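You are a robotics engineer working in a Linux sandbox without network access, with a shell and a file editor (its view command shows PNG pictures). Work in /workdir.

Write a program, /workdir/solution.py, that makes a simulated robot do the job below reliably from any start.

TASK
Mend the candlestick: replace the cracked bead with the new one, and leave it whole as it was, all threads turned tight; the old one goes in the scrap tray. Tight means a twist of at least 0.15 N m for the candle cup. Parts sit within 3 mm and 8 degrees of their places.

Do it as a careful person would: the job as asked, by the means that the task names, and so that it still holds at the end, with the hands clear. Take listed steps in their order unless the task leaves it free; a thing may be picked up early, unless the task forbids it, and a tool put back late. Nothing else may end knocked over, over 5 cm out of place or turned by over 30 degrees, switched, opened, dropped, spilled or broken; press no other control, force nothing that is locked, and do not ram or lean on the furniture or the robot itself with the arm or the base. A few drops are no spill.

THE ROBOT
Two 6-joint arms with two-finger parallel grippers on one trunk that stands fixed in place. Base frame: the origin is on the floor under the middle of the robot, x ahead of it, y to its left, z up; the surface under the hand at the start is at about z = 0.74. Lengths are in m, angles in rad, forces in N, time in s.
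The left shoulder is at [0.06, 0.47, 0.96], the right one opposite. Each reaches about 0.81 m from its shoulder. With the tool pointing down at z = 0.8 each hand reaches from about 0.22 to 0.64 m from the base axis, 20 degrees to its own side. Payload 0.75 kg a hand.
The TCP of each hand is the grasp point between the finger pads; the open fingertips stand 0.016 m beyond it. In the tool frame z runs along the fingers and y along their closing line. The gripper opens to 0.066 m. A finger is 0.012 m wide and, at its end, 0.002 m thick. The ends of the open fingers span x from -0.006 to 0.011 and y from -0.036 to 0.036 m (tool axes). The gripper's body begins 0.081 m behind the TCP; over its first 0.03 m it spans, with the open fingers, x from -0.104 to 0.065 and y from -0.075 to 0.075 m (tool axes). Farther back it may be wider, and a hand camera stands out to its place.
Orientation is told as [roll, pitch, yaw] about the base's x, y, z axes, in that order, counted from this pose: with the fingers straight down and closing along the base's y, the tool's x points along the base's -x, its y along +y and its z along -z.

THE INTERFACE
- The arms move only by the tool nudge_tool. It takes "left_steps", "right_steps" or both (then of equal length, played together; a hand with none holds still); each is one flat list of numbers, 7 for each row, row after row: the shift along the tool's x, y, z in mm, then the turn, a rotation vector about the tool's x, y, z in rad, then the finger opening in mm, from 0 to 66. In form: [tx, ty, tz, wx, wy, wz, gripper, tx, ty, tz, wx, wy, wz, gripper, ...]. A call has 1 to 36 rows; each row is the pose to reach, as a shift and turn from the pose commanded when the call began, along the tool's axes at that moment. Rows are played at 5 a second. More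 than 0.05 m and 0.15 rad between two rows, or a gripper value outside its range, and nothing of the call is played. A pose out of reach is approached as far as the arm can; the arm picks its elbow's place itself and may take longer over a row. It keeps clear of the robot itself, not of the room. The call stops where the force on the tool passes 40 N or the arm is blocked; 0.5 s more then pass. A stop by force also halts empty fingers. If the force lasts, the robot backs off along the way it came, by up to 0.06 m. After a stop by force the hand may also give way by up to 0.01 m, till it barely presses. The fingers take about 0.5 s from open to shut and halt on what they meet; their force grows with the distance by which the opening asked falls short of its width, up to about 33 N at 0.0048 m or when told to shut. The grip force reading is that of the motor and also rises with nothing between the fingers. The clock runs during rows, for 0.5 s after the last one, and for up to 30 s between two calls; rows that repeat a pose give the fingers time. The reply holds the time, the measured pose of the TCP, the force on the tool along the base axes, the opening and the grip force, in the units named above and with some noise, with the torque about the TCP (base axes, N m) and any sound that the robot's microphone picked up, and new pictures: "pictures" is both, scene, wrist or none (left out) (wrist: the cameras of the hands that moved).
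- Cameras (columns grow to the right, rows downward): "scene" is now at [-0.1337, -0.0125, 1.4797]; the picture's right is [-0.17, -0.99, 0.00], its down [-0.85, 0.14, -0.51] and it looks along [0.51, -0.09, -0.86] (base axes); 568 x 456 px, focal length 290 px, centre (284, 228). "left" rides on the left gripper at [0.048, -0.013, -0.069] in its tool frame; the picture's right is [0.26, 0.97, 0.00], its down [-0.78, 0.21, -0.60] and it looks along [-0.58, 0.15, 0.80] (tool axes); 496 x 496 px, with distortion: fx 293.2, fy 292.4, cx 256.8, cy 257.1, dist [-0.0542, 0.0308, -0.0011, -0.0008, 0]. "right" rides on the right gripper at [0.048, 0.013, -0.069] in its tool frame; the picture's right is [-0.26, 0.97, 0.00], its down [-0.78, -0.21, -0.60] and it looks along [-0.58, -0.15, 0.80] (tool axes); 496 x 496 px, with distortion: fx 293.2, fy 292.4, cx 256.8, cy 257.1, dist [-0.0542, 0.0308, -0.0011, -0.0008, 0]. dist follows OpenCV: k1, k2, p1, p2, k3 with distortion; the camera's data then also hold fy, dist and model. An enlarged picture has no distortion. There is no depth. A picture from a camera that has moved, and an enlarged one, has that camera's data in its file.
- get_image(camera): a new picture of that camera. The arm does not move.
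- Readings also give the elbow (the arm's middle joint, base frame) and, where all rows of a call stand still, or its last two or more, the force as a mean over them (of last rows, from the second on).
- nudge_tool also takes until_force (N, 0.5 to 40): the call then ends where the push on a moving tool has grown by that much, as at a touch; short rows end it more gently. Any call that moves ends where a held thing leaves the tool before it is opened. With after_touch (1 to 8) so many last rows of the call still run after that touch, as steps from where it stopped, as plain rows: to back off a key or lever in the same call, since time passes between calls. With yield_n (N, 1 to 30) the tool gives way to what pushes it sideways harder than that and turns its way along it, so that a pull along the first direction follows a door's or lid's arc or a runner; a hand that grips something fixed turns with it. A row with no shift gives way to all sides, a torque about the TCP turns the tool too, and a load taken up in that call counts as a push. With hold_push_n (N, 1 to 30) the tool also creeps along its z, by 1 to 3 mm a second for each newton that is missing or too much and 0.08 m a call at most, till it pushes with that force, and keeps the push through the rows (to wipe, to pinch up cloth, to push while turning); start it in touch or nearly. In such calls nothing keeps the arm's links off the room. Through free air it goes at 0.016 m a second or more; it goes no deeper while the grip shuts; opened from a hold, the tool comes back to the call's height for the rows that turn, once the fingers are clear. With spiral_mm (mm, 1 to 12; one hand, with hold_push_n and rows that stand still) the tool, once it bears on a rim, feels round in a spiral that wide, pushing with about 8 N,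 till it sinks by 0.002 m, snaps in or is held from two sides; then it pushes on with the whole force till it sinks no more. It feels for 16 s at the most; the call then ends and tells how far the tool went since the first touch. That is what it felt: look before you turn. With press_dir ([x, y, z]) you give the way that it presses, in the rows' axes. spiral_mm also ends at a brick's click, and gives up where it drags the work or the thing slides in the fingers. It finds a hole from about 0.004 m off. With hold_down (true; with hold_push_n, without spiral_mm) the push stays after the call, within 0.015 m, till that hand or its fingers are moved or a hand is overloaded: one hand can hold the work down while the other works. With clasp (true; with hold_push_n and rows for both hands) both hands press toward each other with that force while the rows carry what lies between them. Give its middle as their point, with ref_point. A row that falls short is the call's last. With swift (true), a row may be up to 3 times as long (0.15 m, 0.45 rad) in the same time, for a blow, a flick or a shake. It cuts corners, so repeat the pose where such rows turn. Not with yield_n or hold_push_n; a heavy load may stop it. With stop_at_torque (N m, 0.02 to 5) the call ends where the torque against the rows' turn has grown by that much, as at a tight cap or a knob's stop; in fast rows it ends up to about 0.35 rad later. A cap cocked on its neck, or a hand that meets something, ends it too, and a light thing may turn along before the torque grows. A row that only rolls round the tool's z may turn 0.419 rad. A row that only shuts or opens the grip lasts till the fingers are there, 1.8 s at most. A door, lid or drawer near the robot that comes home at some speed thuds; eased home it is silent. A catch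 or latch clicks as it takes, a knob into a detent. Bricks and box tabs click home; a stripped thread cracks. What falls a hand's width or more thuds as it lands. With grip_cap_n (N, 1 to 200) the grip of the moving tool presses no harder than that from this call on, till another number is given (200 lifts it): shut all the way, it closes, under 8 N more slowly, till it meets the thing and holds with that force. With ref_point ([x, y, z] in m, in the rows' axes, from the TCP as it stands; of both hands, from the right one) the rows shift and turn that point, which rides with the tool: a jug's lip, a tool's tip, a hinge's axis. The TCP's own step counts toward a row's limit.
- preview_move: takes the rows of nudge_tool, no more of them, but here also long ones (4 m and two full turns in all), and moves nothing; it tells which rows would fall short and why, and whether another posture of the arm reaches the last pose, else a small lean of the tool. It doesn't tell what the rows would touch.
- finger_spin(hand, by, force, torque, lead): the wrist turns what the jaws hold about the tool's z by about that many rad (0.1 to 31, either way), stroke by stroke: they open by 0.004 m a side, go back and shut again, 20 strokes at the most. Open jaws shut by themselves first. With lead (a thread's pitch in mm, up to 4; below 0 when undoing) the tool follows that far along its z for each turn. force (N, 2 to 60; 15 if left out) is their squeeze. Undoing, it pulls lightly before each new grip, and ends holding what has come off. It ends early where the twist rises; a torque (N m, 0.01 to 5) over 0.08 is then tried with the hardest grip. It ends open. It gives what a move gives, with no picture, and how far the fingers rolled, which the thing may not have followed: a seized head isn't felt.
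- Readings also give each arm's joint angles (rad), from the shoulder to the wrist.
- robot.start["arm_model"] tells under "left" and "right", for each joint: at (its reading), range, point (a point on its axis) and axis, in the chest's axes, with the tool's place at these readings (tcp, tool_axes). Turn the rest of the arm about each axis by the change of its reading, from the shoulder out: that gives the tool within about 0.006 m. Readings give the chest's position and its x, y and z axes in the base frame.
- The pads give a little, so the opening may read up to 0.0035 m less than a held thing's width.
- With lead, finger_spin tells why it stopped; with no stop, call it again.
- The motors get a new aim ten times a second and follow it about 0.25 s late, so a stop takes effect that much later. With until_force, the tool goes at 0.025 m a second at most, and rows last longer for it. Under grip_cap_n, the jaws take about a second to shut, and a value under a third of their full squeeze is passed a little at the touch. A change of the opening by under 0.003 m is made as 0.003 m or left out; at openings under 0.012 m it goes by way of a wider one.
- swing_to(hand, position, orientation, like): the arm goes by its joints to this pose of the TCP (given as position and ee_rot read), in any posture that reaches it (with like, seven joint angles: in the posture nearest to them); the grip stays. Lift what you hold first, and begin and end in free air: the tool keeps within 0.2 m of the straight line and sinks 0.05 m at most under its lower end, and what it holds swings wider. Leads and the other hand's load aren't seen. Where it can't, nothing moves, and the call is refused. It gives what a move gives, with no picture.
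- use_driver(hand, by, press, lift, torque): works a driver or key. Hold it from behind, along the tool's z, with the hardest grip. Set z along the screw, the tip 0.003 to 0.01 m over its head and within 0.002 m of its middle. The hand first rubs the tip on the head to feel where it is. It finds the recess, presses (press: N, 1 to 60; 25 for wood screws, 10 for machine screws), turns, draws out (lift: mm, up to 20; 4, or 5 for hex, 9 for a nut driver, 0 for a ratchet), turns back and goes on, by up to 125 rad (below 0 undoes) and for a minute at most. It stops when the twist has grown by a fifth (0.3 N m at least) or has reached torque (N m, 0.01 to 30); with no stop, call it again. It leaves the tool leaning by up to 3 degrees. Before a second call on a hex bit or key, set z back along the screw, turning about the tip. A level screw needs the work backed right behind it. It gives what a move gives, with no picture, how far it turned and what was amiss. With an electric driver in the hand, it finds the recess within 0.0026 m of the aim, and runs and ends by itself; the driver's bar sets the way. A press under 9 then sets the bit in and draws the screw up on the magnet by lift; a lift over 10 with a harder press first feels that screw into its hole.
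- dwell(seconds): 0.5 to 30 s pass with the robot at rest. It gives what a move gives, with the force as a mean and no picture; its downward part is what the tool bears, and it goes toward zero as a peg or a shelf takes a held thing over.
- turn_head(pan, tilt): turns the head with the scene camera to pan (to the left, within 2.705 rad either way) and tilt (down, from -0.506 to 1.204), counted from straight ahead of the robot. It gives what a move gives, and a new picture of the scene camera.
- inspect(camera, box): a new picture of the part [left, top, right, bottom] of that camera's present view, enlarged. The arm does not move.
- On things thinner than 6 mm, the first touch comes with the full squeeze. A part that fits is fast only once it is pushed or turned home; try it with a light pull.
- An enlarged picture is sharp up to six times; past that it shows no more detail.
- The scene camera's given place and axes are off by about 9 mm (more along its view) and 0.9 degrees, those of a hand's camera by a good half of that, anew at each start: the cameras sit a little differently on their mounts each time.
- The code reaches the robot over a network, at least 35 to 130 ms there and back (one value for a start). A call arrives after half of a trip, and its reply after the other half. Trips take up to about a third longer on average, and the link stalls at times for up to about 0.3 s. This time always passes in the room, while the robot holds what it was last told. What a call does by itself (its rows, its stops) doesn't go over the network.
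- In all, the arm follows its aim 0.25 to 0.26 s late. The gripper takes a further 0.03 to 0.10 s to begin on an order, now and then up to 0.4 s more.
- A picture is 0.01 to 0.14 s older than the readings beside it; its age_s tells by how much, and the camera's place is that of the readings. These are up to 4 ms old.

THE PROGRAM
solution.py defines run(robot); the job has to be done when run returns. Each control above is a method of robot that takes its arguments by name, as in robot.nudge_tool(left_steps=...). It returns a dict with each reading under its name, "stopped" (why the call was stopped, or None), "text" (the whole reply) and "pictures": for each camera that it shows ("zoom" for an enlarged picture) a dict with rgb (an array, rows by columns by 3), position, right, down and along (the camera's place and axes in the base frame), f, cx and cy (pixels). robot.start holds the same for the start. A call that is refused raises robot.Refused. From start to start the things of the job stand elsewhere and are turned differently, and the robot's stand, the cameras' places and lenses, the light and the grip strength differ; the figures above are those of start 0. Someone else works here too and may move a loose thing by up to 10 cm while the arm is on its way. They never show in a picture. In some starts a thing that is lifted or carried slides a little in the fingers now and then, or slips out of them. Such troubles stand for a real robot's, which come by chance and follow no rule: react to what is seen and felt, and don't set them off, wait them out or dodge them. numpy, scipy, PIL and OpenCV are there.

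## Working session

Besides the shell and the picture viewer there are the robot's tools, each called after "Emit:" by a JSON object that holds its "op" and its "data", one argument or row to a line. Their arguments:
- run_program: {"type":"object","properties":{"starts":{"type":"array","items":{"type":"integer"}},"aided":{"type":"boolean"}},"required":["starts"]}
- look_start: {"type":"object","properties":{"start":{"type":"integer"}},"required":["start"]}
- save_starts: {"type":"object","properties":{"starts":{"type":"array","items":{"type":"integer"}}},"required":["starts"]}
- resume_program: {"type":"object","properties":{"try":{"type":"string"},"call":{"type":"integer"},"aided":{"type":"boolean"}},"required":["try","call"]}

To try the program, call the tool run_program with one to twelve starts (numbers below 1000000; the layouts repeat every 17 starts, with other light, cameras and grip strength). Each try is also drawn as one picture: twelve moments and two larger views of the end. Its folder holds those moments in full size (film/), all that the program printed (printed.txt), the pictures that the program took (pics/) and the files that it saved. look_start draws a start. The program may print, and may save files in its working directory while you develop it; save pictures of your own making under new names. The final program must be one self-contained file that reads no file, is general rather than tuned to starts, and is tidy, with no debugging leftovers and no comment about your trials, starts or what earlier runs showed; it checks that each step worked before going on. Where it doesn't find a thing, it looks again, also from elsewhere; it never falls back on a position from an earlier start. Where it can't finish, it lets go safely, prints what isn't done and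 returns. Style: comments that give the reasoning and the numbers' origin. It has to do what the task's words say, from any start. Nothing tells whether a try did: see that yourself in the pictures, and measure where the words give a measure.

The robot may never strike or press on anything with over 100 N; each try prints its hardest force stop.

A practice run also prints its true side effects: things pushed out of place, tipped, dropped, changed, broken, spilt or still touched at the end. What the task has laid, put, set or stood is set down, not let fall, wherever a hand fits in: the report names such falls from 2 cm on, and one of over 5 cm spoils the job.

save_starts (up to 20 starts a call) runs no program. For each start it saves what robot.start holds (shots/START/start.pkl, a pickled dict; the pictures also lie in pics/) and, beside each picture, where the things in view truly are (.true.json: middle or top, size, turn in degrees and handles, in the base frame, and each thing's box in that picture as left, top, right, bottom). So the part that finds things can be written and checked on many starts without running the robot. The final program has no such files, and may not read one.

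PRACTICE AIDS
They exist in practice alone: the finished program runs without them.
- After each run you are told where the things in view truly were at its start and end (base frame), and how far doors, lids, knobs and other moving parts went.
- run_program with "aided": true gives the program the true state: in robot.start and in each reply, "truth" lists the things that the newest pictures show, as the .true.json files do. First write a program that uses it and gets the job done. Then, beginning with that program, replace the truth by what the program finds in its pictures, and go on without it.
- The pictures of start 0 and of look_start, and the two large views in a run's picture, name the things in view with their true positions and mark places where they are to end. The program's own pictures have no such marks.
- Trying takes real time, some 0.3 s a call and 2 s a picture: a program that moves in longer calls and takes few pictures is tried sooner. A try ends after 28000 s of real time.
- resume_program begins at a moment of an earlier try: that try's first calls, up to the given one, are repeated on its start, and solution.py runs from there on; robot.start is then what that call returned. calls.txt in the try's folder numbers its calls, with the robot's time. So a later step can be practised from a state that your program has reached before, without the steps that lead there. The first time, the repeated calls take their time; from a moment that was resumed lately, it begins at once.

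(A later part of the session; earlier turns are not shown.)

```bash
cd /workdir; cat src/g_bench.py
```

```text
ROD, LOOSE, TRAY, HELD, LOST = "on the rod", "on the bench", "in the tray", "held", "lost"
ROD_TIP = 0.113         # above the board
FINGERTIP = 0.016       # beyond the TCP
PAD_MIDDLE, PAD_HALF = 0.003, 0.0055        # the pads' middle line lies this far along the tool's x
STAND_OFF = upright([0, 0, -0.07])          # where a hand waits before it takes a part from the other
STEEPEST = 0.86         # rad from the vertical: leaning farther, the gripper's body meets the board
FROM_BELOW = 1.75       # rad from a part's top: held so, it leaves 25 mm of room for the other gripper
UPRIGHT, INVERTED = np.eye(3), np.diag([-1.0, 1.0, -1.0])


class Part:
    """A part of the candlestick, and where it is."""

    def __init__(self, name, shape, width, seat, waist, depth):
        self.name, self.shape, self.width = name, shape, width
        self.seat = seat            # height of its underside above the board when it is on the rod
        self.waist = waist          # the fingers squeeze it this far above its underside,
        self.depth = depth          # and their tips reach this far past that point
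        self.opening = min(66.0, 1000 * width + 15)
        self.place, self.pose = ROD, None       # its origin is in its underside, z along its axis
        self.seen = False           # in the newest picture
        self.doubtful = False       # it has fallen or sits askew: it wants a close look while it rests
        self.fallen = False         # since it was last set down
        self.last = None            # where it was lost
        self.mirages = []           # where it then seemed to be, and wasn't
        self.picks = self.flips = 0
        self.top_face = None        # a bead's marbling, as first seen
        # how it may come to rest: on either end, propped on something, or on its side unless it is flat
        slopes = [(0.35, 6), (np.pi - 0.35, 6)] + ([] if shape.flat else [(np.pi / 2, 20)])
        self.attitudes = [UPRIGHT, INVERTED] + [turn(2 * np.pi * k / count * UP) @ turn([0, slope, 0])
                                                for slope, count in slopes for k in range(count)]

    def grasp(self, angle, depth):
        """Its pose in tool axes when the fingers come at this angle to its axis: 0 from its top, pi from below."""
        if abs(np.cos(angle)) > 0.6:    # it stands on one end, and the tips keep 2 mm off the floor
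            room = self.waist if np.cos(angle) > 0 else self.shape.height - self.waist
            depth = min(depth, (room - 0.002 - PAD_HALF * abs(np.sin(angle))) / abs(np.cos(angle)))
        return inverse(tool_pose(self.waist * UP, 0.0, angle) @ upright([-PAD_MIDDLE, 0, depth - FINGERTIP]))

    def attitudes_for(self, held):
        """The attitudes of rest in which a hand that holds it like this is nearest to the vertical."""
        slope = min(map(tilt, self.attitudes), key=lambda slope: abs(np.pi - tilt(held) - slope))
        return [R for R in self.attitudes if abs(tilt(R) - slope) < 0.01]

    def middle(self):
        return self.shape.middle(self.pose)

    def lose(self, point):
        self.place, self.last = LOST, point

    def tell_ends_apart(self, view, close):
        """Settle which end is up, by what the close picture shows of that end."""
        shape, sighting, poses = self.shape, Sighting(view, view.pose, self.shape), []
        for R in (self.pose[:3, :3], self.pose[:3, :3] @ INVERTED):
            _, pose = sighting.slide(shape.posed(R, self.middle()), np.eye(3)[:2], 0.004)
            poses.append(shape.posed(R, shape.middle(sighting.refine(pose, [0.001, 0.001, 0.0003, 0.002, 0.002])[1])))
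        on_head, standing = sorted(poses, key=lambda pose: pose[2, 2])
        sighting = Sighting(close, close.pose, shape)
        if shape.telltale is None:
            # however it is turned, the same face correlates by over 0.85, and the other by under 0.6
            face = sighting.marbling(standing)
            self.top_face = face if self.top_face is None else self.top_face
            stands = np.fft.irfft((face * self.top_face.conj()).sum(0)).max() > 0.7
        elif shape.telltale[1] > 0:
            stands = sighting.sharpness(standing) > 2
        else:
            stands = sighting.sharpness(on_head) < 2
        # collar and bead fit either way up, so they aren't turned over again and again
        self.pose = standing if stands or (self.flips >= 3 and shape is not PAN) else on_head


@functools.lru_cache
def gripper_points(opening):
    """Points on the skin of the gripper, in tool axes. Its body is a cross within the given bounds."""
    def box(*spans):
        grid = np.array(list(itertools.product(*[np.linspace(a, b, int((b - a) / 9) + 2) for a, b in spans])))
        return grid[(grid[..., None] == np.array(spans)).any((1, 2))]

    boxes = [box((-28, 28), (-75, 75), (-111, -81)),        # the fingers' rail
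             box((-104, -28), (-25, 25), (-130, -81)),      # a bracket
             box((28, 68), (-28, 28), (-95, -62)),          # the camera
             box((-36, 36), (-36, 36), (-235, -111))]       # motor and wrist
    for back in range(0, 97, 6):    # a finger widens toward the body as its edges do in the pictures
        finger = box((-2 - back / 3, 9 + back / 6), (back / 12, 2 + 0.42 * back), (16 - back, 16 - back))
        boxes += [(finger + [0, opening / 2, 0]) * [1, side, 1] for side in (-1, 1)]
    return np.unique(np.vstack(boxes), axis=0) / 1000


class Block:
    """Something in the way: an upright block with rounded corners, solid from its top down."""

    def __init__(self, pose, top, radius=0.0, half=(0.0, 0.0)):
        self.pose, self.top, self.radius, self.half = pose, top, radius, np.array(half)

    def across(self, points):
        """How far these points lie outside it, seen from above."""
        beyond = np.abs((points - self.pose[:3, 3]) @ self.pose[:3, :2]) - self.half
        return np.linalg.norm(np.maximum(beyond, 0), axis=-1) + np.minimum(beyond.max(-1), 0) - self.radius

    def gap(self, points):
        across, above = self.across(points), points[:, 2] - self.top
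        return (np.hypot(np.maximum(across, 0), np.maximum(above, 0)) + np.minimum(np.maximum(across, above), 0)).min()


class Bench:
    """What stands where, as last seen, and how a hand gets about among it."""

    def __init__(self):
        self.board = self.tray = self.foot = None
        # widths as the fingers read them; seats as measured in pictures from the side
        self.cup = Part("candle cup", CUP, 0.027, 0.102, 0.025, 0.008)
        self.pan = Part("drip pan", PAN, 0.056, 0.098, 0.0075, 0.006)
        self.collar = Part("upper collar", COLLAR, 0.0265, 0.089, 0.0045, 0.006)
        self.old_bead = Part("cracked bead", BEAD, 0.032, 0.063, 0.013, 0.009)
        self.new_bead = Part("new bead", BEAD, 0.032, 0.063, 0.013, 0.009)
        self.parts = [self.cup, self.pan, self.collar, self.old_bead, self.new_bead]
        self.other_hand = []        # blocks for a hand that stays in the way, holding the foot or a part

    def on_axis(self, height):
        return self.foot[:3, 3] + height * UP

    def is_next_for_rod(self, part):
        """Whether the rod carries just what goes under this part."""
        return sum(other.place == ROD for other in self.parts) == \
            len({other.seat for other in self.parts if other.seat < part.seat})

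    def tray_floor(self):
        return Block(self.tray, BOARD_TOP + TRAY_FLOOR, half=TRAY_HALF)

    def floors(self):
        """The surfaces that things stand on, from the lowest up: table, board and the tray's floor."""
        return [Block(self.board, BOARD_TOP - BOARD_THICKNESS, half=(2.0, 2.0)),
                Block(self.board, BOARD_TOP, half=BOARD_HALF), self.tray_floor()]

    def levels(self, point, within):
        """The heights at which something may rest within this distance of the point; the foot's dome is one."""
        heights = []
        for floor in self.floors() + [Block(self.foot, BOARD_TOP + 0.006, 0.038)]:
            outside = floor.across(point)
            if outside <= within:
                heights = [floor.top] + (heights if outside > -within else [])
        return heights

    def blocks(self, but=None):
        """Everything that stands on those surfaces, and the robot's own deck."""
        blocks = [Block(self.foot, BOARD_TOP + top, radius) for radius, top in
                  ((RING_RADIUS, 0.007), (0.03, 0.014), (0.014, 0.063), (0.003, ROD_TIP))]
        for part in self.parts:
            if part is not but and part.place in (ROD, LOOSE, TRAY):
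                radius = np.hypot(part.shape.radius, np.sin(tilt(part.pose)) * part.shape.height / 2)
                top = part.middle()[2] + part.shape.below(np.pi - tilt(part.pose))
                blocks.append(Block(upright(part.middle()), top, radius))
        for x, y in ((1, 0), (-1, 0), (0, 1), (0, -1)):
            wall = self.tray @ upright([x * TRAY_HALF[0], y * TRAY_HALF[1], 0])
            blocks.append(Block(wall, BOARD_TOP + TRAY_RIM, 0.003, TRAY_HALF * [abs(y), abs(x)]))
        blocks.append(Block(self.board @ upright([0.044, 0.141, 0]), BOARD_TOP + 0.01, 0.005))   # the board's steel pin
        blocks.append(Block(np.eye(4), 0.836, half=(0.18, 0.6)))
        return blocks + self.other_hand

    def crowding(self, tool, opening, part=None):
        """0 if the gripper has 2 cm to spare around it at this pose, and infinite if it touches something."""
        points = apply(tool, gripper_points(opening))
        gaps = np.array([block.gap(points) for block in self.blocks(but=part)])
        # the fingertips alone may graze the floor
        if gaps.min() < 0.0005 or min(floor.gap(points) for floor in self.floors()) < -0.002:
            return np.inf
        return (np.maximum(1 - gaps / 0.02, 0) ** 2).sum()

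    def keep_off(self, hand):
        """Have all other moves keep off this hand, as it stands now."""
        points = apply(hand.pose(), gripper_points(round(1000 * hand.gap())))
        self.other_hand = [Block(upright(point), point[2], 0.01) for point in points[::40]]

    def rise(self, part, pose):
        """How far the hand goes up from a part at this pose, so that either passes over the other or the rod."""
        if np.linalg.norm(pose[:3, 3] - self.on_axis(0.085)) < 0.03:
            return max(BOARD_TOP + ROD_TIP - pose[2, 3], part.shape.height - part.waist + part.depth) + 0.012
        return max(part.shape.height, TRAY_RIM) + 0.012

    def stance(self, hand, part, held, pose, limit=np.inf):
        """The best pose of the hand with the part at this pose, after its cost; None if none is under the limit.

        The part is round, so any side of it will do.
        """
        def awkwardness(tool):
            return 0.15 * abs(hand.twist(tool)) + np.pi - tilt(tool) + 2 * abs(tool[2, 1])

        best = (limit, None)
        for tool in sorted((pose @ turned(k * np.pi / 10 * UP) @ inverse(held) for k in range(20)), key=awkwardness):
            cost = awkwardness(tool) if np.pi - tilt(tool) < STEEPEST and abs(hand.twist(tool)) < 2.5 else np.inf
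            if cost < best[0]:
                cost += self.crowding(tool, part.opening, part)
            if cost < best[0]:
                cost += hand.strain(shifted(tool, self.rise(part, pose) * UP))
            if cost < best[0]:
                cost += hand.strain(tool)
            if cost < best[0]:
                best = (cost, tool)
        return best

    def parking(self, hand, part, held, attitude, limit):
        """The best pose of the hand for leaving the part on a free spot of the board, after its cost.

        Best are the spots on the robot's side of the rod, where the right hand reaches them well.
        """
        blocks, spots, best = self.blocks(but=part), [], (limit, None)
        bounds = BOARD_HALF - part.shape.radius - 0.012
        for x, y in itertools.product(*[np.arange(-bound, bound, 0.02) for bound in bounds]):
            point = apply(self.board, [x, y, 0])
            gaps = np.array([block.across(point) for block in blocks]) - part.shape.radius
            if gaps.min() > 0.015:
                far = np.hypot(x + 0.07, y + 0.12)
                spots.append((3 * far + (np.maximum(1 - gaps / 0.045, 0) ** 2).sum(), tuple(point)))
        for cost, point in sorted(spots):
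            if cost < best[0]:
                more, tool = self.stance(hand, part, held, part.shape.resting(attitude, point), best[0] - cost)
                if tool is not None:
                    best = (cost + more, tool)
        return best

    def next_stop(self, hand, part, held, place, limit=np.inf):
        """Where a part that is held like this goes on its way to this place: cost, place and the hand's pose.

        At best it is stood upright at its place, else on a free spot. Failing that it is left askew or
        lying, where the hands get at it better. The pose is None if nothing costs less than the limit.
        """
        angle, askew = np.pi - tilt(held), part.attitudes_for(held)[::2]
        for detour, stop, attitudes, allowed in (
                (0, ROD, [UPRIGHT], place == ROD and angle < 0.65 and not part.doubtful),
                (0, TRAY, [UPRIGHT], place == TRAY and angle < STEEPEST),
                (2, TRAY, askew, place == TRAY),
                (3 * (place != LOOSE), LOOSE, [UPRIGHT], angle < STEEPEST),
                (12, LOOSE, askew, True)):
            best = (limit - detour, None)
            for R in attitudes if allowed and best[0] > 0 else ():
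                if stop == LOOSE:
                    option = self.parking(hand, part, held, R, best[0])
                else:
                    point = self.on_axis(part.seat) if stop == ROD else self.tray[:3, 3] + TRAY_FLOOR * UP
                    option = self.stance(hand, part, held, part.shape.resting(R, point), best[0])
                best = best if option[1] is None else option
            if best[1] is not None:
                return best[0] + detour, stop, best[1]
        return np.inf, None, None

    def meeting(self, giver, taker, part):
        """The poses of two hands that pass a part in the air, low over the board; None if there are none.

        The taker comes from the part's top, with its fingers closing at right angles to the giver's.
        """
        best, side = (np.inf, None), np.sign(taker.chain.shoulder[1])
        places = itertools.product((0.14, 0.17, 0.2, 0.23), (0.33, 0.39, 0.45), (0.05, 0.0, -0.05))
        for (height, x, y), slope, roll in itertools.product(places, (0.0, 0.3, 0.6), np.arange(8) * np.pi / 4):
            pose = frame(turn([side * (slope - np.pi / 2), 0, 0]) @ turn(roll * UP), [x, y, BOARD_TOP + height])
            give, cost = pose @ inverse(giver.held), 5 * height
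            if cost < best[0]:
                cost += self.crowding(give, part.opening)
            if cost < best[0]:
                cost += giver.strain(give)
            for cross in (np.pi / 2, -np.pi / 2) if cost < best[0] else ():
                take = pose @ turned(cross * UP) @ inverse(part.grasp(0.0, part.depth))
                more = self.crowding(take, part.opening) + taker.strain(take) + taker.strain(take @ STAND_OFF)
                if cost + more < best[0]:
                    best = (cost + more, (give, take))
        return best[1]

    def travel(self, hand, goal):
        """Take the hand to this pose by the lowest way that keeps 15 mm from everything."""
        points = gripper_points(max(hand.opening, round(1000 * hand.gap())))
        if hand.part is not None:
            rims = [circle(hand.part.shape.radius, z, 16)[0] for z in (0.0, hand.part.shape.height)]
            points = np.vstack([points, apply(hand.held, np.vstack(rims))])
        blocks = self.blocks() + self.floors()

        def gaps(tool):
            moved = apply(tool, points)
            return np.array([block.gap(moved) for block in blocks])

        def raised(tool, height, pull):
            """Far out, the arm gains height only by drawing in."""
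            lift = max(height - tool[2, 3], 0.0)
            return shifted(tool, lift * (UP - pull * turn(hand.heading(tool[:3, 3]) * UP)[:, 0]))

        start = hand.pose()
        least = np.minimum(np.minimum(gaps(start), gaps(goal)) - 0.002, 0.015)
        for height in min(start[2, 3], goal[2, 3]) + np.arange(0, 0.26, 0.02):
            for pull in (0.0, 0.4, 0.8):
                corners = [raised(end, height, pull) for end in (start, goal) if end[2, 3] < height]
                route = hand.arcs(corners + [goal])
                if route is not None and all((gaps(hand.calibration.tool(q)) >= least).all() for q in route):
                    return hand.follow(route)
        raise Setback(f"the {hand.side} hand finds no free way")

    def spot(self, view, part, middle, radius, attitudes):
        """The pose of a part that rests within radius of middle in this picture, in one of these attitudes; or None."""
        shape, sighting, matches = part.shape, Sighting(view, view.pose, part.shape), []
        half = min(radius, shape.radius, 16 * sighting.pixel_size(middle))
        count = int(np.ceil((radius - half) / (2 * half)))
        square = np.array([[x, y, shape.height / 2] for x, y in itertools.product(np.linspace(-half, half, 7), repeat=2)])
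        for x, y in itertools.product(2 * half * np.arange(-count, count + 1), repeat=2):
            for level in self.levels(middle + [x, y, 0], half + 0.005) if np.hypot(x, y) < radius + half else ():
                point = np.array([middle[0] + x, middle[1] + y, level])
                if sighting.colour_share(point + square) > 0.1:
                    matches += [sighting.slide(shape.resting(R, point), np.eye(3)[:2], half) for R in attitudes]
        matches = [(score + sighting.stands_out(pose), pose) for score, pose in matches
                   if not self.mistaken(view, part, pose)]
        best = (REAL, None)
        for _, pose in sorted(matches, key=lambda match: -match[0])[:6 if len(attitudes) == 1 else 16]:
            if np.sin(tilt(pose)) < 0.01:
                merit, pose = sighting.refine(pose, [0.003, 0.003, 0.0005, 0.005, 0.005])
                pose = shape.posed(UPRIGHT if pose[2, 2] > 0 else INVERTED, shape.middle(pose))
                lowest = shape.middle(pose) - shape.height / 2 * UP
                merit *= min(abs(level - lowest[2]) for level in self.levels(lowest, 0.005)) < 0.003
            else:
                for _ in range(2):
                    merit, pose = sighting.refine(pose, [0.003, 0.003, 0.003, 0.15, 0.15])
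                merit -= 0.1        # with its freedom to tilt, any fit does that much better
            # edges alone also fit on the shiny foot, where the colour goes on all round
            merit += 0.6 * (sighting.stands_out(pose) - 0.4)
            if merit > best[0] and not self.mistaken(view, part, pose):
                best = (merit, pose)
        return best[1]

    def mistaken(self, view, part, pose):
        """Whether the part can't be at this pose, or something like it lies on the line of sight to it."""
        shape, middle, eye = part.shape, part.shape.middle(pose), view.pose[:3, 3]
        sight = unit(middle - eye)
        # a flat part may lie on the foot's dome, up to its stem; the others roll off
        on_foot = np.linalg.norm((middle - self.foot[:3, 3])[:2]) < (0.010 + 0.8 * shape.radius if shape.flat else 0.038)
        far_off = Block(self.board, BOARD_TOP, half=BOARD_HALF).across(middle) > 0.15       # the leaflet's drawings
        edge_on = shape.flat and abs(sight @ pose[:3, 2]) < 0.35                            # any label looks like that
        twins = [other.middle() for other in self.parts
                 if other is not part and other.shape is shape and other.place != LOST]
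        twins += [self.on_axis(height) for like, height in ((self.collar, 0.0585), (self.cup, 0.039)) if part is like]
        return on_foot or far_off or edge_on or \
            any(np.linalg.norm(np.cross(twin - eye, sight)) < 0.8 * shape.radius for twin in twins + part.mirages)

    def see_foot(self, view):
        """Update the foot's place within its ring. False if it isn't seen."""
        merit, pose = Sighting(view, view.pose, FOOT).refine(self.foot, [0.001, 0.001, 0.0003, 0.002, 0.002])
        if merit < REAL / 3:        # the pan and cup hide over half of its outline
            return False
        self.foot = upright(np.r_[pose[:2, 3], BOARD_TOP])
        return True

    def see_on_rod(self, view, part, heights):
        """The pose of a part that is on the rod at about one of these heights, or None."""
        sighting = Sighting(view, view.pose, part.shape)
        matches = [sighting.slide(upright(self.on_axis(height)), np.eye(3)[:2], 0.002) for height in heights]
        merit, pose = max((sighting.refine(pose, [0.001, 0.001, 0.001, 0.005, 0.005]) for _, pose in matches),
                          key=lambda fit: fit[0])
        return upright(pose[:3, 3]) if merit > REAL else None
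```

```bash
cd /workdir; sed -n 1,330p src/h_job.py
```

```text
PITCH = 0.001           # of the cup's thread, which is four turns long
CUP_FREE = 0.106        # the cup's underside when it rests on top of its thread
CUP_GRIP = 0.032        # the TCP above that underside while the cup is turned
CARRY_FORCE, SPIN_FORCE, FULL_FORCE = 15, 10, 200
TIGHT = 0.18            # N m: the 0.15 that is asked for, and the noise of the reading


class Job:
    """The steps of the repair."""

    def __init__(self, robot):
        self.link, self.bench = Link(robot), Bench()
        self.right, self.left = Hand(self.link, "right"), Hand(self.link, "left")
        self.busy = None        # the hand that is over the board
        self.way_back = []      # for the hand that holds the foot
        self.lean = self.sweep = self.pace = 0.0        # of the strokes that turn the cup
        self.searches = self.misses = 0
        self.tight = False

    # Looking about

    def overview(self):
        """An enlarged picture of the board from the head camera, or None. The hands have to be aside."""
        bench = self.bench
        view = self.link.picture("scene")
        board = board_in(view) if bench.board is None else bench.board
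        if board is None:
            return None
        self.link.balance("scene", view, board)
        corners = view.project(apply(board, [[x, y, 0] for x in (-0.2, 0.2) for y in (-0.33, 0.33)]))
        view = self.link.picture("scene", np.clip([corners.min(0), corners.max(0)], 0, view.rgb.shape[1::-1]).ravel())
        board = fit_board(view, board, free=bench.board is None)
        if board is None:
            return None
        if bench.board is None:
            bench.board = board
        return view

    def survey(self):
        """Find board, tray and new bead. The board's pose as seen here is the frame for all that follows."""
        bench = self.bench
        for hand in (self.left, self.right):
            hand.swing(hand.aside)
            hand.grip(48)
        for pan, tilt_down in ((-0.05, 0.85), (-0.3, 0.95), (0.3, 0.95), (0.0, 0.65)):
            self.link.call("turn_head", pan=pan, tilt=tilt_down)
            view = self.overview()
            if view is not None:
                bench.tray = tray_in(view, bench.board[:3, 3], 0.33)
                if bench.tray is not None:
                    break
        else:
            raise Trouble("the board with the scrap tray isn't to be seen")
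        bench.foot = upright(bench.board[:3, 3])
        for part in bench.parts:
            part.pose = upright(bench.on_axis(part.seat))
        bench.new_bead.lose(bench.board[:3, 3])
        self.note(bench.new_bead, bench.spot(view, bench.new_bead, bench.board[:3, 3], 0.33, [UPRIGHT]))

    def note(self, part, pose):
        """Record where a part was seen resting, if it was."""
        if pose is not None:
            part.pose = pose
            part.place = TRAY if self.bench.tray_floor().across(part.middle()) < 0 else LOOSE
        return pose is not None

    def look(self, hand):
        """A picture from the hand. Loose parts that someone has moved are followed as far as it shows them."""
        bench, view = self.bench, hand.look(self.bench.board)
        if hand.part is not None:
            hand.part.pose = hand.pose() @ hand.held
        for part in bench.parts:
            part.seen = False
            if part.place in (LOOSE, TRAY) and view.shows(part.middle(), 100):
                part.seen = any(self.note(part, bench.spot(view, part, part.middle(), radius, [part.pose[:3, :3]]))
                                for radius in (0.008, 0.11))
        return view

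    def use(self, hand):
        """Only one hand works over the board at a time; the other waits aside."""
        if self.busy not in (None, hand):
            self.withdraw(self.busy)
        self.busy = hand

    def withdraw(self, hand):
        for _ in range(3):
            with contextlib.suppress(Setback):
                return self.bench.travel(hand, hand.aside)
            self.recover(hand)
        raise Trouble(f"the {hand.side} hand doesn't get out of the way")

    def view_of(self, hand, point, twist, lean, height):
        """A picture of the point from the nearest free pose at this height, or None if there is none."""
        yaw = hand.heading(point) + twist
        for back in np.arange(0.06, 0.4, 0.02):
            goal = tool_pose(np.r_[point[:2], BOARD_TOP + height] - back * turn(yaw * UP)[:, 0], yaw, lean)
            if hand.strain(goal) < 0.3 and self.bench.crowding(goal, hand.opening) == 0:
                self.use(hand)
                with contextlib.suppress(Setback):
                    self.bench.travel(hand, goal)
                    return hand.look(self.bench.board)
                self.recover(hand)
                break
        return None

    def calibrate(self, hand):
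        """Look at the ring from several sides, until the hand's true pose is known."""
        seen = 0
        for twist, lean, height in ((0, 0, 0.24), (0.7, 0, 0.21), (-0.7, 0, 0.21), (0, 0.3, 0.19),
                                    (0.35, 0.15, 0.27), (-0.35, 0.3, 0.23), (1.0, 0.3, 0.2), (-1.0, 0.15, 0.25)):
            view = self.view_of(hand, self.bench.foot[:3, 3], twist, lean, height)
            seen += view is not None and view.sees_board
            if seen >= 4 and hand.fingers_seen:
                return
        raise Trouble(f"the {hand.side} hand's camera doesn't make out the board and its fingers")

    def search(self, part):
        """Look for a lost part: where it was, with the head camera, then along the board with the hands."""
        bench, last = self.bench, part.last
        self.searches += 1
        twist = (0.0, 0.8, -0.8)[self.searches % 3]     # never twice running from the same side

        def found(view, point, radius):
            if view is None:
                return False
            if bench.is_next_for_rod(part) and view.shows(bench.on_axis(part.seat), -20):
                pose = bench.see_on_rod(view, part, [part.seat] + [0.104, CUP_FREE] * (part is bench.cup))
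                if pose is not None:
                    part.place, part.pose, part.doubtful = ROD, pose, False
                    return True
            self.note(part, bench.spot(view, part, point, radius, part.attitudes))
            part.doubtful |= part.place != LOST and tilt(part.pose) > 0
            return part.place != LOST

        if found(self.view_of(self.busy or self.right, last, twist, 0.0, 0.17), last, 0.15):
            return
        self.use(None)
        if found(self.overview(), bench.board[:3, 3], 0.4):
            return
        for hand, y in ((self.right, -0.1), (self.right, -0.25), (self.left, 0.05), (self.left, 0.2)):
            for x, twist in ((-0.1, 0.8), (0.1, -0.8)):
                point = apply(bench.board, [x, y, 0])
                if found(self.view_of(hand, point, twist, 0.0, 0.2), point, 0.2):
                    return
        if not part.mirages:
            raise Trouble(f"the {part.name} isn't to be found")
        part.mirages = []
        raise Setback("it is nowhere else, so it may be where it seemed to be after all")

    def examine(self, part):
        """Look closely how a part rests, till two pictures agree on its place, and which of its ends is up."""
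        bench = self.bench
        hands = sorted((self.right, self.left), key=lambda hand: np.linalg.norm(hand.chain.shoulder - part.middle()))
        for hand, twist in itertools.product(hands, (0.0, 0.8, -0.8)):
            before = part.middle()
            view = self.view_of(hand, before, twist, 0.0, 0.15)
            if view is not None and view.shows(before, -40):
                close = hand.enlarge(view, before, 0.08)
                if not self.note(part, bench.spot(close, part, before, 0.03, part.attitudes)):
                    self.note(part, bench.spot(view, part, before, 0.11, part.attitudes))   # it may have rolled on
                elif np.linalg.norm(part.middle() - before) < 0.005:
                    break
        else:
            part.place = LOST
            part.mirages.append(part.middle())
            raise Setback("it isn't where it seemed to be")
        if part in (bench.pan, bench.collar, bench.new_bead) and abs(part.pose[2, 2]) > 0.7:
            part.tell_ends_apart(close, hand.enlarge(view, part.middle(), 1.5 * part.shape.radius))
        part.doubtful, part.mirages = False, []

    # Moving one part

    def bring(self, part, place):
        """Get a part to its place, whatever happens to it on the way."""
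        setbacks = 0
        while part.place != place or (part.doubtful and place != ROD) or (part.fallen and place == TRAY):
            try:
                if part.place == LOST:
                    self.search(part)
                elif part.place == HELD:
                    self.put(self.busy, part, place)
                elif part.doubtful:
                    self.examine(part)
                else:
                    grasp = self.plan(part, place)
                    if grasp is not None:
                        self.pick(*grasp, part)
                    elif part.place == place:       # it has fallen into a corner of the tray, where it belongs
                        return
                    else:
                        raise Trouble(f"no hand gets at the {part.name}")
            except Setback as setback:
                setbacks += 1
                self.recover(self.busy)
                if setbacks >= 15:
                    raise Trouble(f"the {part.name} doesn't get {place}: {setback}")

    def recover(self, hand):
        """After a setback: see whether the hand still holds its part, and get it into free air."""
        if hand is None:
            return
        part = hand.part
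        if part is not None and not self.holds(hand, part):
            part.lose((hand.pose() @ hand.held)[:3, 3])
            part.doubtful, part.fallen, hand.part = True, True, None
            hand.opening = part.opening
        now = hand.pose()
        near_rod = np.linalg.norm((now[:3, 3] - self.bench.foot[:3, 3])[:2]) < 0.03
        with contextlib.suppress(Setback):
            hand.grip(hand.opening)
            for lift in np.arange(BOARD_TOP + (0.16 if near_rod else 0.07) - now[2, 3], 0.002, -0.005):
                if hand.route(hand.line([shifted(now, lift * UP)], 0.01)) is not None:
                    hand.move(shifted(now, lift * UP), stride=0.006, free=False)
                    break
        if not hand.aim_is_known:
            hand.swing(hand.aim)

    def holds(self, hand, part):
        """The pads give by up to 3.5 mm; a part that is taken askew is a little wider."""
        return part.width - 0.005 < hand.gap() < part.width + 0.005

    def plan(self, part, place):
        """The hand, grasp and pose that get the part to its place with the least ado; None if no hand gets at it.

        A part that lies or stands on its head may be taken from below, for the other hand.
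        """
        bench, slope, best = self.bench, tilt(part.pose), (np.inf, None)
        leans = (0.0, 0.1, 0.2, 0.3, 0.4, 0.5, 0.6, 0.75, -0.15, -0.3, -0.45, -0.6, -0.75)
        angles = [side * slope + lean for lean in leans for side in ((1, -1) if 0 < slope < np.pi else (1,))]
        # a shallow grip, just past its waist, is for where something low is in the fingertips' way
        for depth, (hand, bias), angle in itertools.product(
                (part.depth, 0.004), ((self.right, 0.0), (self.left, 0.3)),
                sorted(angles, key=lambda angle: STEEPEST < abs(wrapped(angle)) < FROM_BELOW)):
            held, cost = part.grasp(angle, depth), bias + 3 * (depth < part.depth)
            more, tool = bench.stance(hand, part, held, part.pose, best[0] - cost)
            if tool is not None:
                if self.is_for_other_hand(part, held):
                    more += 7 + 4 * max(0.0, 2.1 - abs(wrapped(angle)))
                else:
                    more += bench.next_stop(hand, part, held, place, best[0] - cost - more)[0]
                if cost + more < best[0]:
                    best = (cost + more, (hand, held, tool))
        return best[1]

    def is_for_other_hand(self, part, held):
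        """Whether a part is held from below, and has to be turned over. In the tray, any way up will do."""
        return np.pi - tilt(held) > FROM_BELOW and part is not self.bench.old_bead

    def sight(self, hand, part):
        """Look at a part between or below the fingers. Returns how far it is from where it was thought to be."""
        before = part.middle()
        view = self.look(hand)
        if part.place == ROD:
            self.bench.see_foot(view)
            height = part.pose[2, 3] - BOARD_TOP
            pose = self.bench.see_on_rod(view, part, [height, height - 0.002, height + 0.002])
            part.seen = pose is not None
            if part.seen:
                part.pose = pose
        if not part.seen:
            part.lose(before)
            raise Setback("it isn't where it was")
        if np.linalg.norm(part.middle() - before) > 0.006:
            raise Setback("it has been moved")
        return part.middle() - before

    def pick(self, hand, held, tool, part):
        bench = self.bench
        part.picks += 1
        if part.picks > 25:
            raise Trouble(f"the {part.name} has been taken up too often in vain")
        self.use(hand)
        hand.opening = part.opening
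        rise = bench.rise(part, part.pose) * UP
        bench.travel(hand, shifted(tool, rise))
        tool = shifted(tool, self.sight(hand, part))
        hand.settle(shifted(tool, rise), 0.0015, 0.004)
        hand.settle(tool, 0.0008, 0.001, stride=0.008)
        tool = shifted(tool, self.sight(hand, part))
        across, up, _ = hand.miss(tool)
        if across > 0.0015 or abs(up) > 0.0015:
            hand.settle(tool, 0.0008, 0.001)
        self.close_on(hand, part, tool @ held)
        if not self.holds(hand, part):
            raise Setback("the fingers have missed it")
        part.doubtful = part is bench.new_bead and abs(part.pose[2, 2]) < 0.7   # which end is up shows once it stands
        hand.move(shifted(hand.pose(), rise), stride=0.005, free=False)

    def close_on(self, hand, part, pose):
        """Shut the fingers on a part at this pose. They draw it into their middle."""
        hand.part, part.place, hand.held = part, HELD, inverse(hand.pose()) @ pose
        hand.grip(0, CARRY_FORCE)
        hand.held = inverse(hand.pose()) @ pose
        hand.held[1, 3] -= part.shape.middle(hand.held)[1]

    def see_held(self, hand):
        """Look how the part sits in the fingers now: it may have slid between the pads, or been knocked askew."""
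        part, view = hand.part, self.look(hand)
        if not self.holds(hand, part):
            raise Setback("it has slipped out")
        sighting, best = Sighting(view, view.mount, part.shape), (REAL, hand.held)
        for swivel in (0.0, 0.15, -0.15, 0.3, -0.3, 0.5, -0.5, 0.75, -0.75):
            pose = part.shape.posed(turn([0, swivel, 0]) @ hand.held[:3, :3], part.shape.middle(hand.held))
            _, pose = sighting.slide(pose, np.eye(3)[[0, 2]], 0.01)
            merit, pose = sighting.refine(pose, [0.002, 0.001, 0.002] + ([0.03, 0.06] if swivel else [0.002] * 2))
            # a part seldom swivels, and the fit's own scatter is 0.07 rad: only a much better fit counts
            if not swivel or apart(pose, hand.held)[1] > 0.1:
                best = max(best, (merit - 0.25 * bool(swivel), pose), key=lambda fit: fit[0])
        part.doubtful |= apart(best[1], hand.held)[1] > 0.2
        hand.held = best[1]
        return view

    def put(self, hand, part, place):
        self.see_held(hand)
        if self.is_for_other_hand(part, hand.held):
            return self.hand_over(hand, part)
        _, stop, tool = self.bench.next_stop(hand, part, hand.held, place)
        if tool is None:
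            raise Trouble(f"there is no room to put the {part.name} down")
        (self.thread if stop == ROD else self.set_down)(hand, part, tool @ hand.held)

    def hand_over(self, giver, part):
        """Pass a part that is held from below to the other hand, which takes it from its top."""
        bench, taker = self.bench, self.left if giver is self.right else self.right
        poses = bench.meeting(giver, taker, part)
        if poses is None:
            raise Trouble(f"the {part.name} doesn't get the right way up")
        held = inverse(poses[1]) @ poses[0] @ giver.held
```

```bash
cd /workdir; sed -n 330,640p src/h_job.py; cat src/i_run.py
```

```text
        held = inverse(poses[1]) @ poses[0] @ giver.held
        bench.travel(giver, poses[0])
        self.see_held(giver)
        pose = giver.pose() @ giver.held
        bench.keep_off(giver)
        try:
            taker.opening = part.opening
            bench.travel(taker, pose @ inverse(held) @ STAND_OFF)
            # so far from their usual postures the arms disagree by up to a centimetre: the taker's own eye decides
            for distance, doubt in ((0.03, 0.016), (0.018, 0.004), (0.0, 0.003), (0.0, 0.003)):
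                pose = self.see_offered(taker, part, pose, doubt)
                taker.settle(pose @ inverse(held) @ upright([0, 0, -distance]), 0.001, 0.001, stride=0.006)
            self.close_on(taker, part, pose)
            if self.holds(taker, part):
                self.busy, part.doubtful, part.flips = taker, True, part.flips + 1
        finally:
            empty = taker if self.busy is giver else giver
            empty.part = None
            with contextlib.suppress(Setback):
                empty.grip(part.opening)
                empty.move(empty.pose() @ STAND_OFF, stride=0.01)
            bench.keep_off(self.busy)
            self.withdraw(empty)
            bench.other_hand = []
        if self.busy is giver:
            raise Setback("the other hand has missed it")

    def see_offered(self, hand, part, pose, doubt):
        """The pose of a part that the other hand holds out, and that is within doubt of this pose."""
        view = hand.look(self.bench.board)
        sighting = Sighting(view, view.pose, part.shape)
        matches = [sighting.slide(pose @ upright(share * doubt * UP), pose[:3, :2].T, doubt) for share in (0, -0.5, 0.5)]
        merit, pose = max((sighting.refine(pose, [0.002, 0.002, doubt / 2, 6 * doubt, 6 * doubt]) for _, pose in matches),
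                          key=lambda fit: fit[0])
        if merit < 0.9 * REAL:      # a finger hides some of it
            raise Setback("the other hand doesn't see it")
        return pose

    def let_go(self, hand, part, goal):
        """Open the fingers, and rise to see that the part stands at its goal."""
        part.pose, hand.part = shifted(goal, (hand.pose() @ hand.held - goal)[:3, 3] * [1, 1, 0]), None
        hand.grip(part.opening)
        hand.move(shifted(hand.pose(), self.bench.rise(part, goal) * UP), stride=0.01)
        if not part.doubtful:
            self.sight(hand, part)

    def set_down(self, hand, part, goal):
        bench = self.bench
        bench.travel(hand, shifted(goal, bench.rise(part, goal) * UP) @ inverse(hand.held))
        view = self.see_held(hand)
        if bench.tray_floor().across(goal[:3, 3]) < 0:
            tray = tray_in(view, bench.tray[:3, 3], 0.11)
            if tray is not None and apart(tray, bench.tray)[0] > 0.015:
                bench.tray = tray
                raise Setback("the tray has been moved")
        if min(block.across(goal[:3, 3]) for block in bench.blocks()) < part.shape.radius + 0.008:
            raise Setback("something has been put on its spot")
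        hand.settle(shifted(goal, 0.005 * UP) @ inverse(hand.held), 0.002, 0.0015, stride=0.008)
        self.see_held(hand)
        # the soft arm ends a small way down about 1.5 mm short
        hand.move(shifted(goal, -0.0015 * UP) @ inverse(hand.held), stride=0.002, free=False)
        self.note(part, goal)
        part.fallen, part.doubtful = False, part.doubtful or tilt(goal) > 0.1
        self.let_go(hand, part, goal)

    def thread(self, hand, part, goal):
        """Lower a part over the rod. Its chamfered hole catches the rod's tip from 2.5 mm off."""
        bench = self.bench
        seat = CUP_FREE if part is bench.cup else part.seat

        def tool(height):
            return frame(goal[:3, :3], bench.on_axis(height)) @ inverse(hand.held)

        bench.travel(hand, tool(ROD_TIP + 0.012))
        bench.see_foot(self.see_held(hand))
        hand.settle(tool(ROD_TIP + 0.004), 0.0005, 0.0015, stride=0.004)
        # the soft arm may end a way down 4 mm short; a part that is caught on the tip stays farther up
        for height, stride, slack in ((max(seat - 0.001, ROD_TIP - 0.01), 0.002, 0.006), (seat - 0.0015, 0.004, 0.004)):
            hand.move(tool(height), stride=stride, free=False)
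            self.see_held(hand)
            pose = hand.pose() @ hand.held
            off = pose[:3, 3] - bench.on_axis(max(height, seat))
            if off[2] > slack or np.hypot(off[0], off[1]) > 0.003 or tilt(pose) > 0.15:
                self.misses += 1
                part.doubtful |= self.misses % 2 == 0       # then it is stood down and taken anew
                raise Setback("it doesn't go down over the rod")
        part.place, part.doubtful = ROD, False
        self.let_go(hand, part, upright(bench.on_axis(seat)))

    # The cup's thread

    def at_foot(self, work, newtons):
        """Have the right hand work on the cup while the left steadies the foot. Returns whether it got done."""
        try:
            self.steady_foot(newtons)
            return work()
        except Setback:
            if self.busy is self.right:
                self.right.opening = self.bench.cup.opening
            self.recover(self.busy)
            return False
        finally:
            self.release_foot()

    def steady_foot(self, newtons):
        """Press the shut left fingertips on the foot's dome: loose, the foot would turn at 0.12 N m."""
        bench, hand = self.bench, self.left
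        self.use(hand)

        def tips_at(radius, height, twist, roll):
            # far over and on its side, the gripper leaves the cup free for the other hand
            yaw = hand.heading(bench.foot[:3, 3]) + twist
            slant = tool_pose(bench.on_axis(height) - radius * turn(yaw * UP)[:, 0], yaw, 0.85)
            return slant @ turned(roll * UP) @ upright([-PAD_MIDDLE, 0, -FINGERTIP])

        def way_in(twist, roll):
            return [tips_at(radius, height, twist, roll) for radius, height in ((0.09, 0.12), (0.06, 0.06), (0.034, 0.02))]

        def cost(twist, roll):
            poses = way_in(twist, roll)
            return max(hand.strain(pose) for pose in poses) + max(bench.crowding(pose, 0) for pose in poses) \
                + 0.1 * abs(twist - 0.7) + 0.1 * (twist * roll < 0)

        side = min(itertools.product((0.3, 0.5, 0.7, 0.9, -0.3, -0.5, -0.7, -0.9), (np.pi / 2, -np.pi / 2)),
                   key=lambda side: cost(*side))
        if cost(*side) == np.inf:
            raise Trouble("the left hand doesn't get at the foot")
        hand.opening = 0
        bench.travel(hand, way_in(*side)[0])
        self.way_back = way_in(*side)[1::-1]
        hand.move(way_in(*side)[1])
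        bench.see_foot(hand.look(bench.board))
        hand.settle(way_in(*side)[2], 0.001, 0.002)
        bench.see_foot(hand.look(bench.board))
        # the dome is 13 mm high there, as the fingertips feel it
        hand.move(tips_at(0.034, 0.009, *side), stride=0.002, free=False)
        hand.press(tips_at(0.034, 0.009, *side), newtons)
        self.busy = None
        bench.keep_off(hand)

    def release_foot(self):
        if self.way_back:
            self.use(self.left)
            self.bench.other_hand, way, self.way_back = [], self.way_back, []
            self.left.move(*way, stride=0.01, free=False)
        self.left.opening = 48

    def plan_strokes(self):
        """The lean, and the turn to either side, that give the longest strokes round the cup.

        Where the arm doesn't reach the cup from straight above, it leans and sweeps a cone.
        """
        hand, options = self.right, []
        for lean in (0.0, 0.1, 0.2, 0.3, 0.4):
            sweep = 0.0
            while sweep < 2.35 and all(hand.strain(self.at_cup(height, side * (sweep + 0.2), lean)) < 0.8
                                       for side in (-1, 1) for height in (0.102, 0.14)):
                sweep += 0.2
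            options.append((sweep - 2 * lean, lean, sweep))
        _, self.lean, self.sweep = max(options)
        self.pace = 0.13 if self.lean else 0.33     # with no lean, only the wrist rolls
        if self.sweep < 0.3:
            raise Trouble("the right hand doesn't get round the cup")

    def at_cup(self, height, twist, lean=None):
        point = self.bench.on_axis(height + CUP_GRIP)
        return tool_pose(point, self.right.heading(point) + twist, self.lean if lean is None else lean)

    def cup_height(self):
        return self.bench.cup.pose[2, 3] - BOARD_TOP

    def reach_round_cup(self, way):
        """Bring the open right fingers over the cup, looking at it from the strokes' ends."""
        bench, hand = self.bench, self.right
        self.use(hand)
        hand.opening = bench.cup.opening
        self.plan_strokes()
        bench.travel(hand, self.at_cup(0.14, 0.0))
        for side in (1, 0, -1):
            hand.move(self.at_cup(0.14, side * way * self.sweep), pace=self.pace)
            self.sight(hand, bench.cup)

    def grip_cup(self, twist, force):
        hand, cup = self.right, self.bench.cup
        if hand.pose()[2, 3] > BOARD_TOP + 0.12 + CUP_GRIP:
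            hand.settle(self.at_cup(0.14, twist), 0.0015, 0.004, pace=self.pace)
        hand.settle(self.at_cup(self.cup_height(), twist), 0.0013, 0.002, pace=self.pace)
        hand.grip(0, force)
        if not self.holds(hand, cup):
            raise Setback("the fingers have missed the cup")

    def spin_cup(self, turns, force):
        """Turn the cup stroke by stroke; above 0 undoes it. The hand follows the thread's lead."""
        hand, cup = self.right, self.bench.cup
        way = np.sign(turns)
        for _ in range(int(np.ceil(abs(turns) * np.pi / self.sweep))):
            self.grip_cup(-way * self.sweep, force)
            height = np.clip(self.cup_height() + way * PITCH * self.sweep / np.pi, cup.seat - 0.0005, CUP_FREE)
            hand.move(self.at_cup(height - 0.0005, way * self.sweep), pace=self.pace, free=False)
            cup.pose = upright(self.bench.on_axis(height))
            hand.grip(cup.opening)

    def leave_cup(self):
        """Rise from the cup, and see how high it stands."""
        hand = self.right
        hand.move(self.at_cup(0.14, hand.twist(hand.pose())), stride=0.01)
        self.sight(hand, self.bench.cup)

    def unscrew(self):
        """Turn the cup till it stands on top of its thread, where it rises no more."""
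        self.reach_round_cup(1)
        for _ in range(3):
            before = self.cup_height()
            self.spin_cup(0.2, FULL_FORCE)
            self.spin_cup(max(CUP_FREE - self.cup_height(), 0) / PITCH + 0.6, 20)
            self.leave_cup()
            # heights are seen to about 0.3 mm
            if self.cup_height() > CUP_FREE - (0.0004 if self.cup_height() > before + 0.0004 else 0.0012):
                return True
        return False

    def wind_up(self):
        """Twist the cup in small steps with the full grip, and return the most that it has taken (N m).

        A step adds 0.1 N m at most. The wrist's own friction is 0.03 N m, and is taken off.
        """
        hand, torques = self.right, [0.0]
        self.grip_cup(min(self.sweep, 0.4), FULL_FORCE)
        step = turned(-0.02 * hand.pose()[:3, :3].T @ UP)
        for steps in range(35):
            hand.play([hand.aim @ step])
            torques.append(-np.dot(hand.value("wrist_torque"), hand.reading()[:3, 2]) - 0.03)
            most = np.convolve(torques, [0.5, 0.5]).max()
            if most > TIGHT + 0.06 or (steps >= 8 and most < 0.08):
                break
        hand.grip(self.bench.cup.opening)
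        return most

    def tighten(self):
        """Turn the cup down till it is tight, and see that it has come to its seat."""
        cup = self.bench.cup
        self.reach_round_cup(-1)
        # with a light grip the fingers slip as soon as the cup is down
        self.spin_cup(-max(self.cup_height() - cup.seat, 0) / PITCH - 1, SPIN_FORCE)
        for _ in range(4):
            if self.wind_up() > TIGHT:
                self.leave_cup()
                return self.cup_height() < cup.seat + 0.001
            self.spin_cup(-1, SPIN_FORCE)
        self.leave_cup()
        return False

    # The whole job

    def mend(self):
        bench, cup = self.bench, self.bench.cup
        self.survey()
        self.calibrate(self.right)
        self.calibrate(self.left)
        bench.new_bead.doubtful = True
        self.bring(bench.new_bead, LOOSE)       # nothing is taken apart before the new bead has been seen closely
        for newtons in (8, 8, 11, 11, 14):
            if cup.place == LOST:
                self.search(cup)
            if cup.place != ROD or self.at_foot(self.unscrew, newtons):
                break
        else:
            raise Trouble("the cup doesn't come off its thread")
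        for part in (cup, bench.pan, bench.collar):
            self.bring(part, LOOSE)
        self.bring(bench.old_bead, TRAY)
        for part in (bench.new_bead, bench.collar, bench.pan):
            self.bring(part, ROD)
        for newtons in (8, 8, 11, 11, 14):
            self.bring(cup, ROD)
            self.tight = self.at_foot(self.tighten, newtons)
            if self.tight:
                break
        else:
            raise Trouble("the cup doesn't get tight")
        self.bring(bench.old_bead, TRAY)
        self.use(None)

    def give_up(self):
        """Lay what is held on the board, any way up, and take the hands away, as far as that can be done."""
        def unload(hand):
            if hand is not None and hand.part is not None:
                tool = self.bench.next_stop(hand, hand.part, hand.held, LOOSE)[2]
                if tool is not None:
                    self.set_down(hand, hand.part, tool @ hand.held)

        for step in (self.recover, unload, unload, lambda hand: self.release_foot(), lambda hand: self.use(None)):
            with contextlib.suppress(Trouble, Setback, self.link.robot.Refused):
                step(self.busy)

    def left_undone(self):
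        bench = self.bench
        undone = [f"the {part.name} isn't {place}" for part, place in
                  [(bench.old_bead, TRAY)] + [(part, ROD) for part in (bench.new_bead, bench.collar, bench.pan, bench.cup)]
                  if part.place != place or part.pose is None]
        return undone + ["the cup isn't turned tight"] * (not self.tight)


def run(robot):
    job = Job(robot)
    try:
        job.mend()
        print("The candlestick is mended, and the cracked bead lies in the scrap tray.")
    except (Trouble, Setback, robot.Refused) as reason:
        job.give_up()
        print(f"Stopped, because {reason}. Not done: {'; '.join(job.left_undone()) or 'the last check'}.")
```

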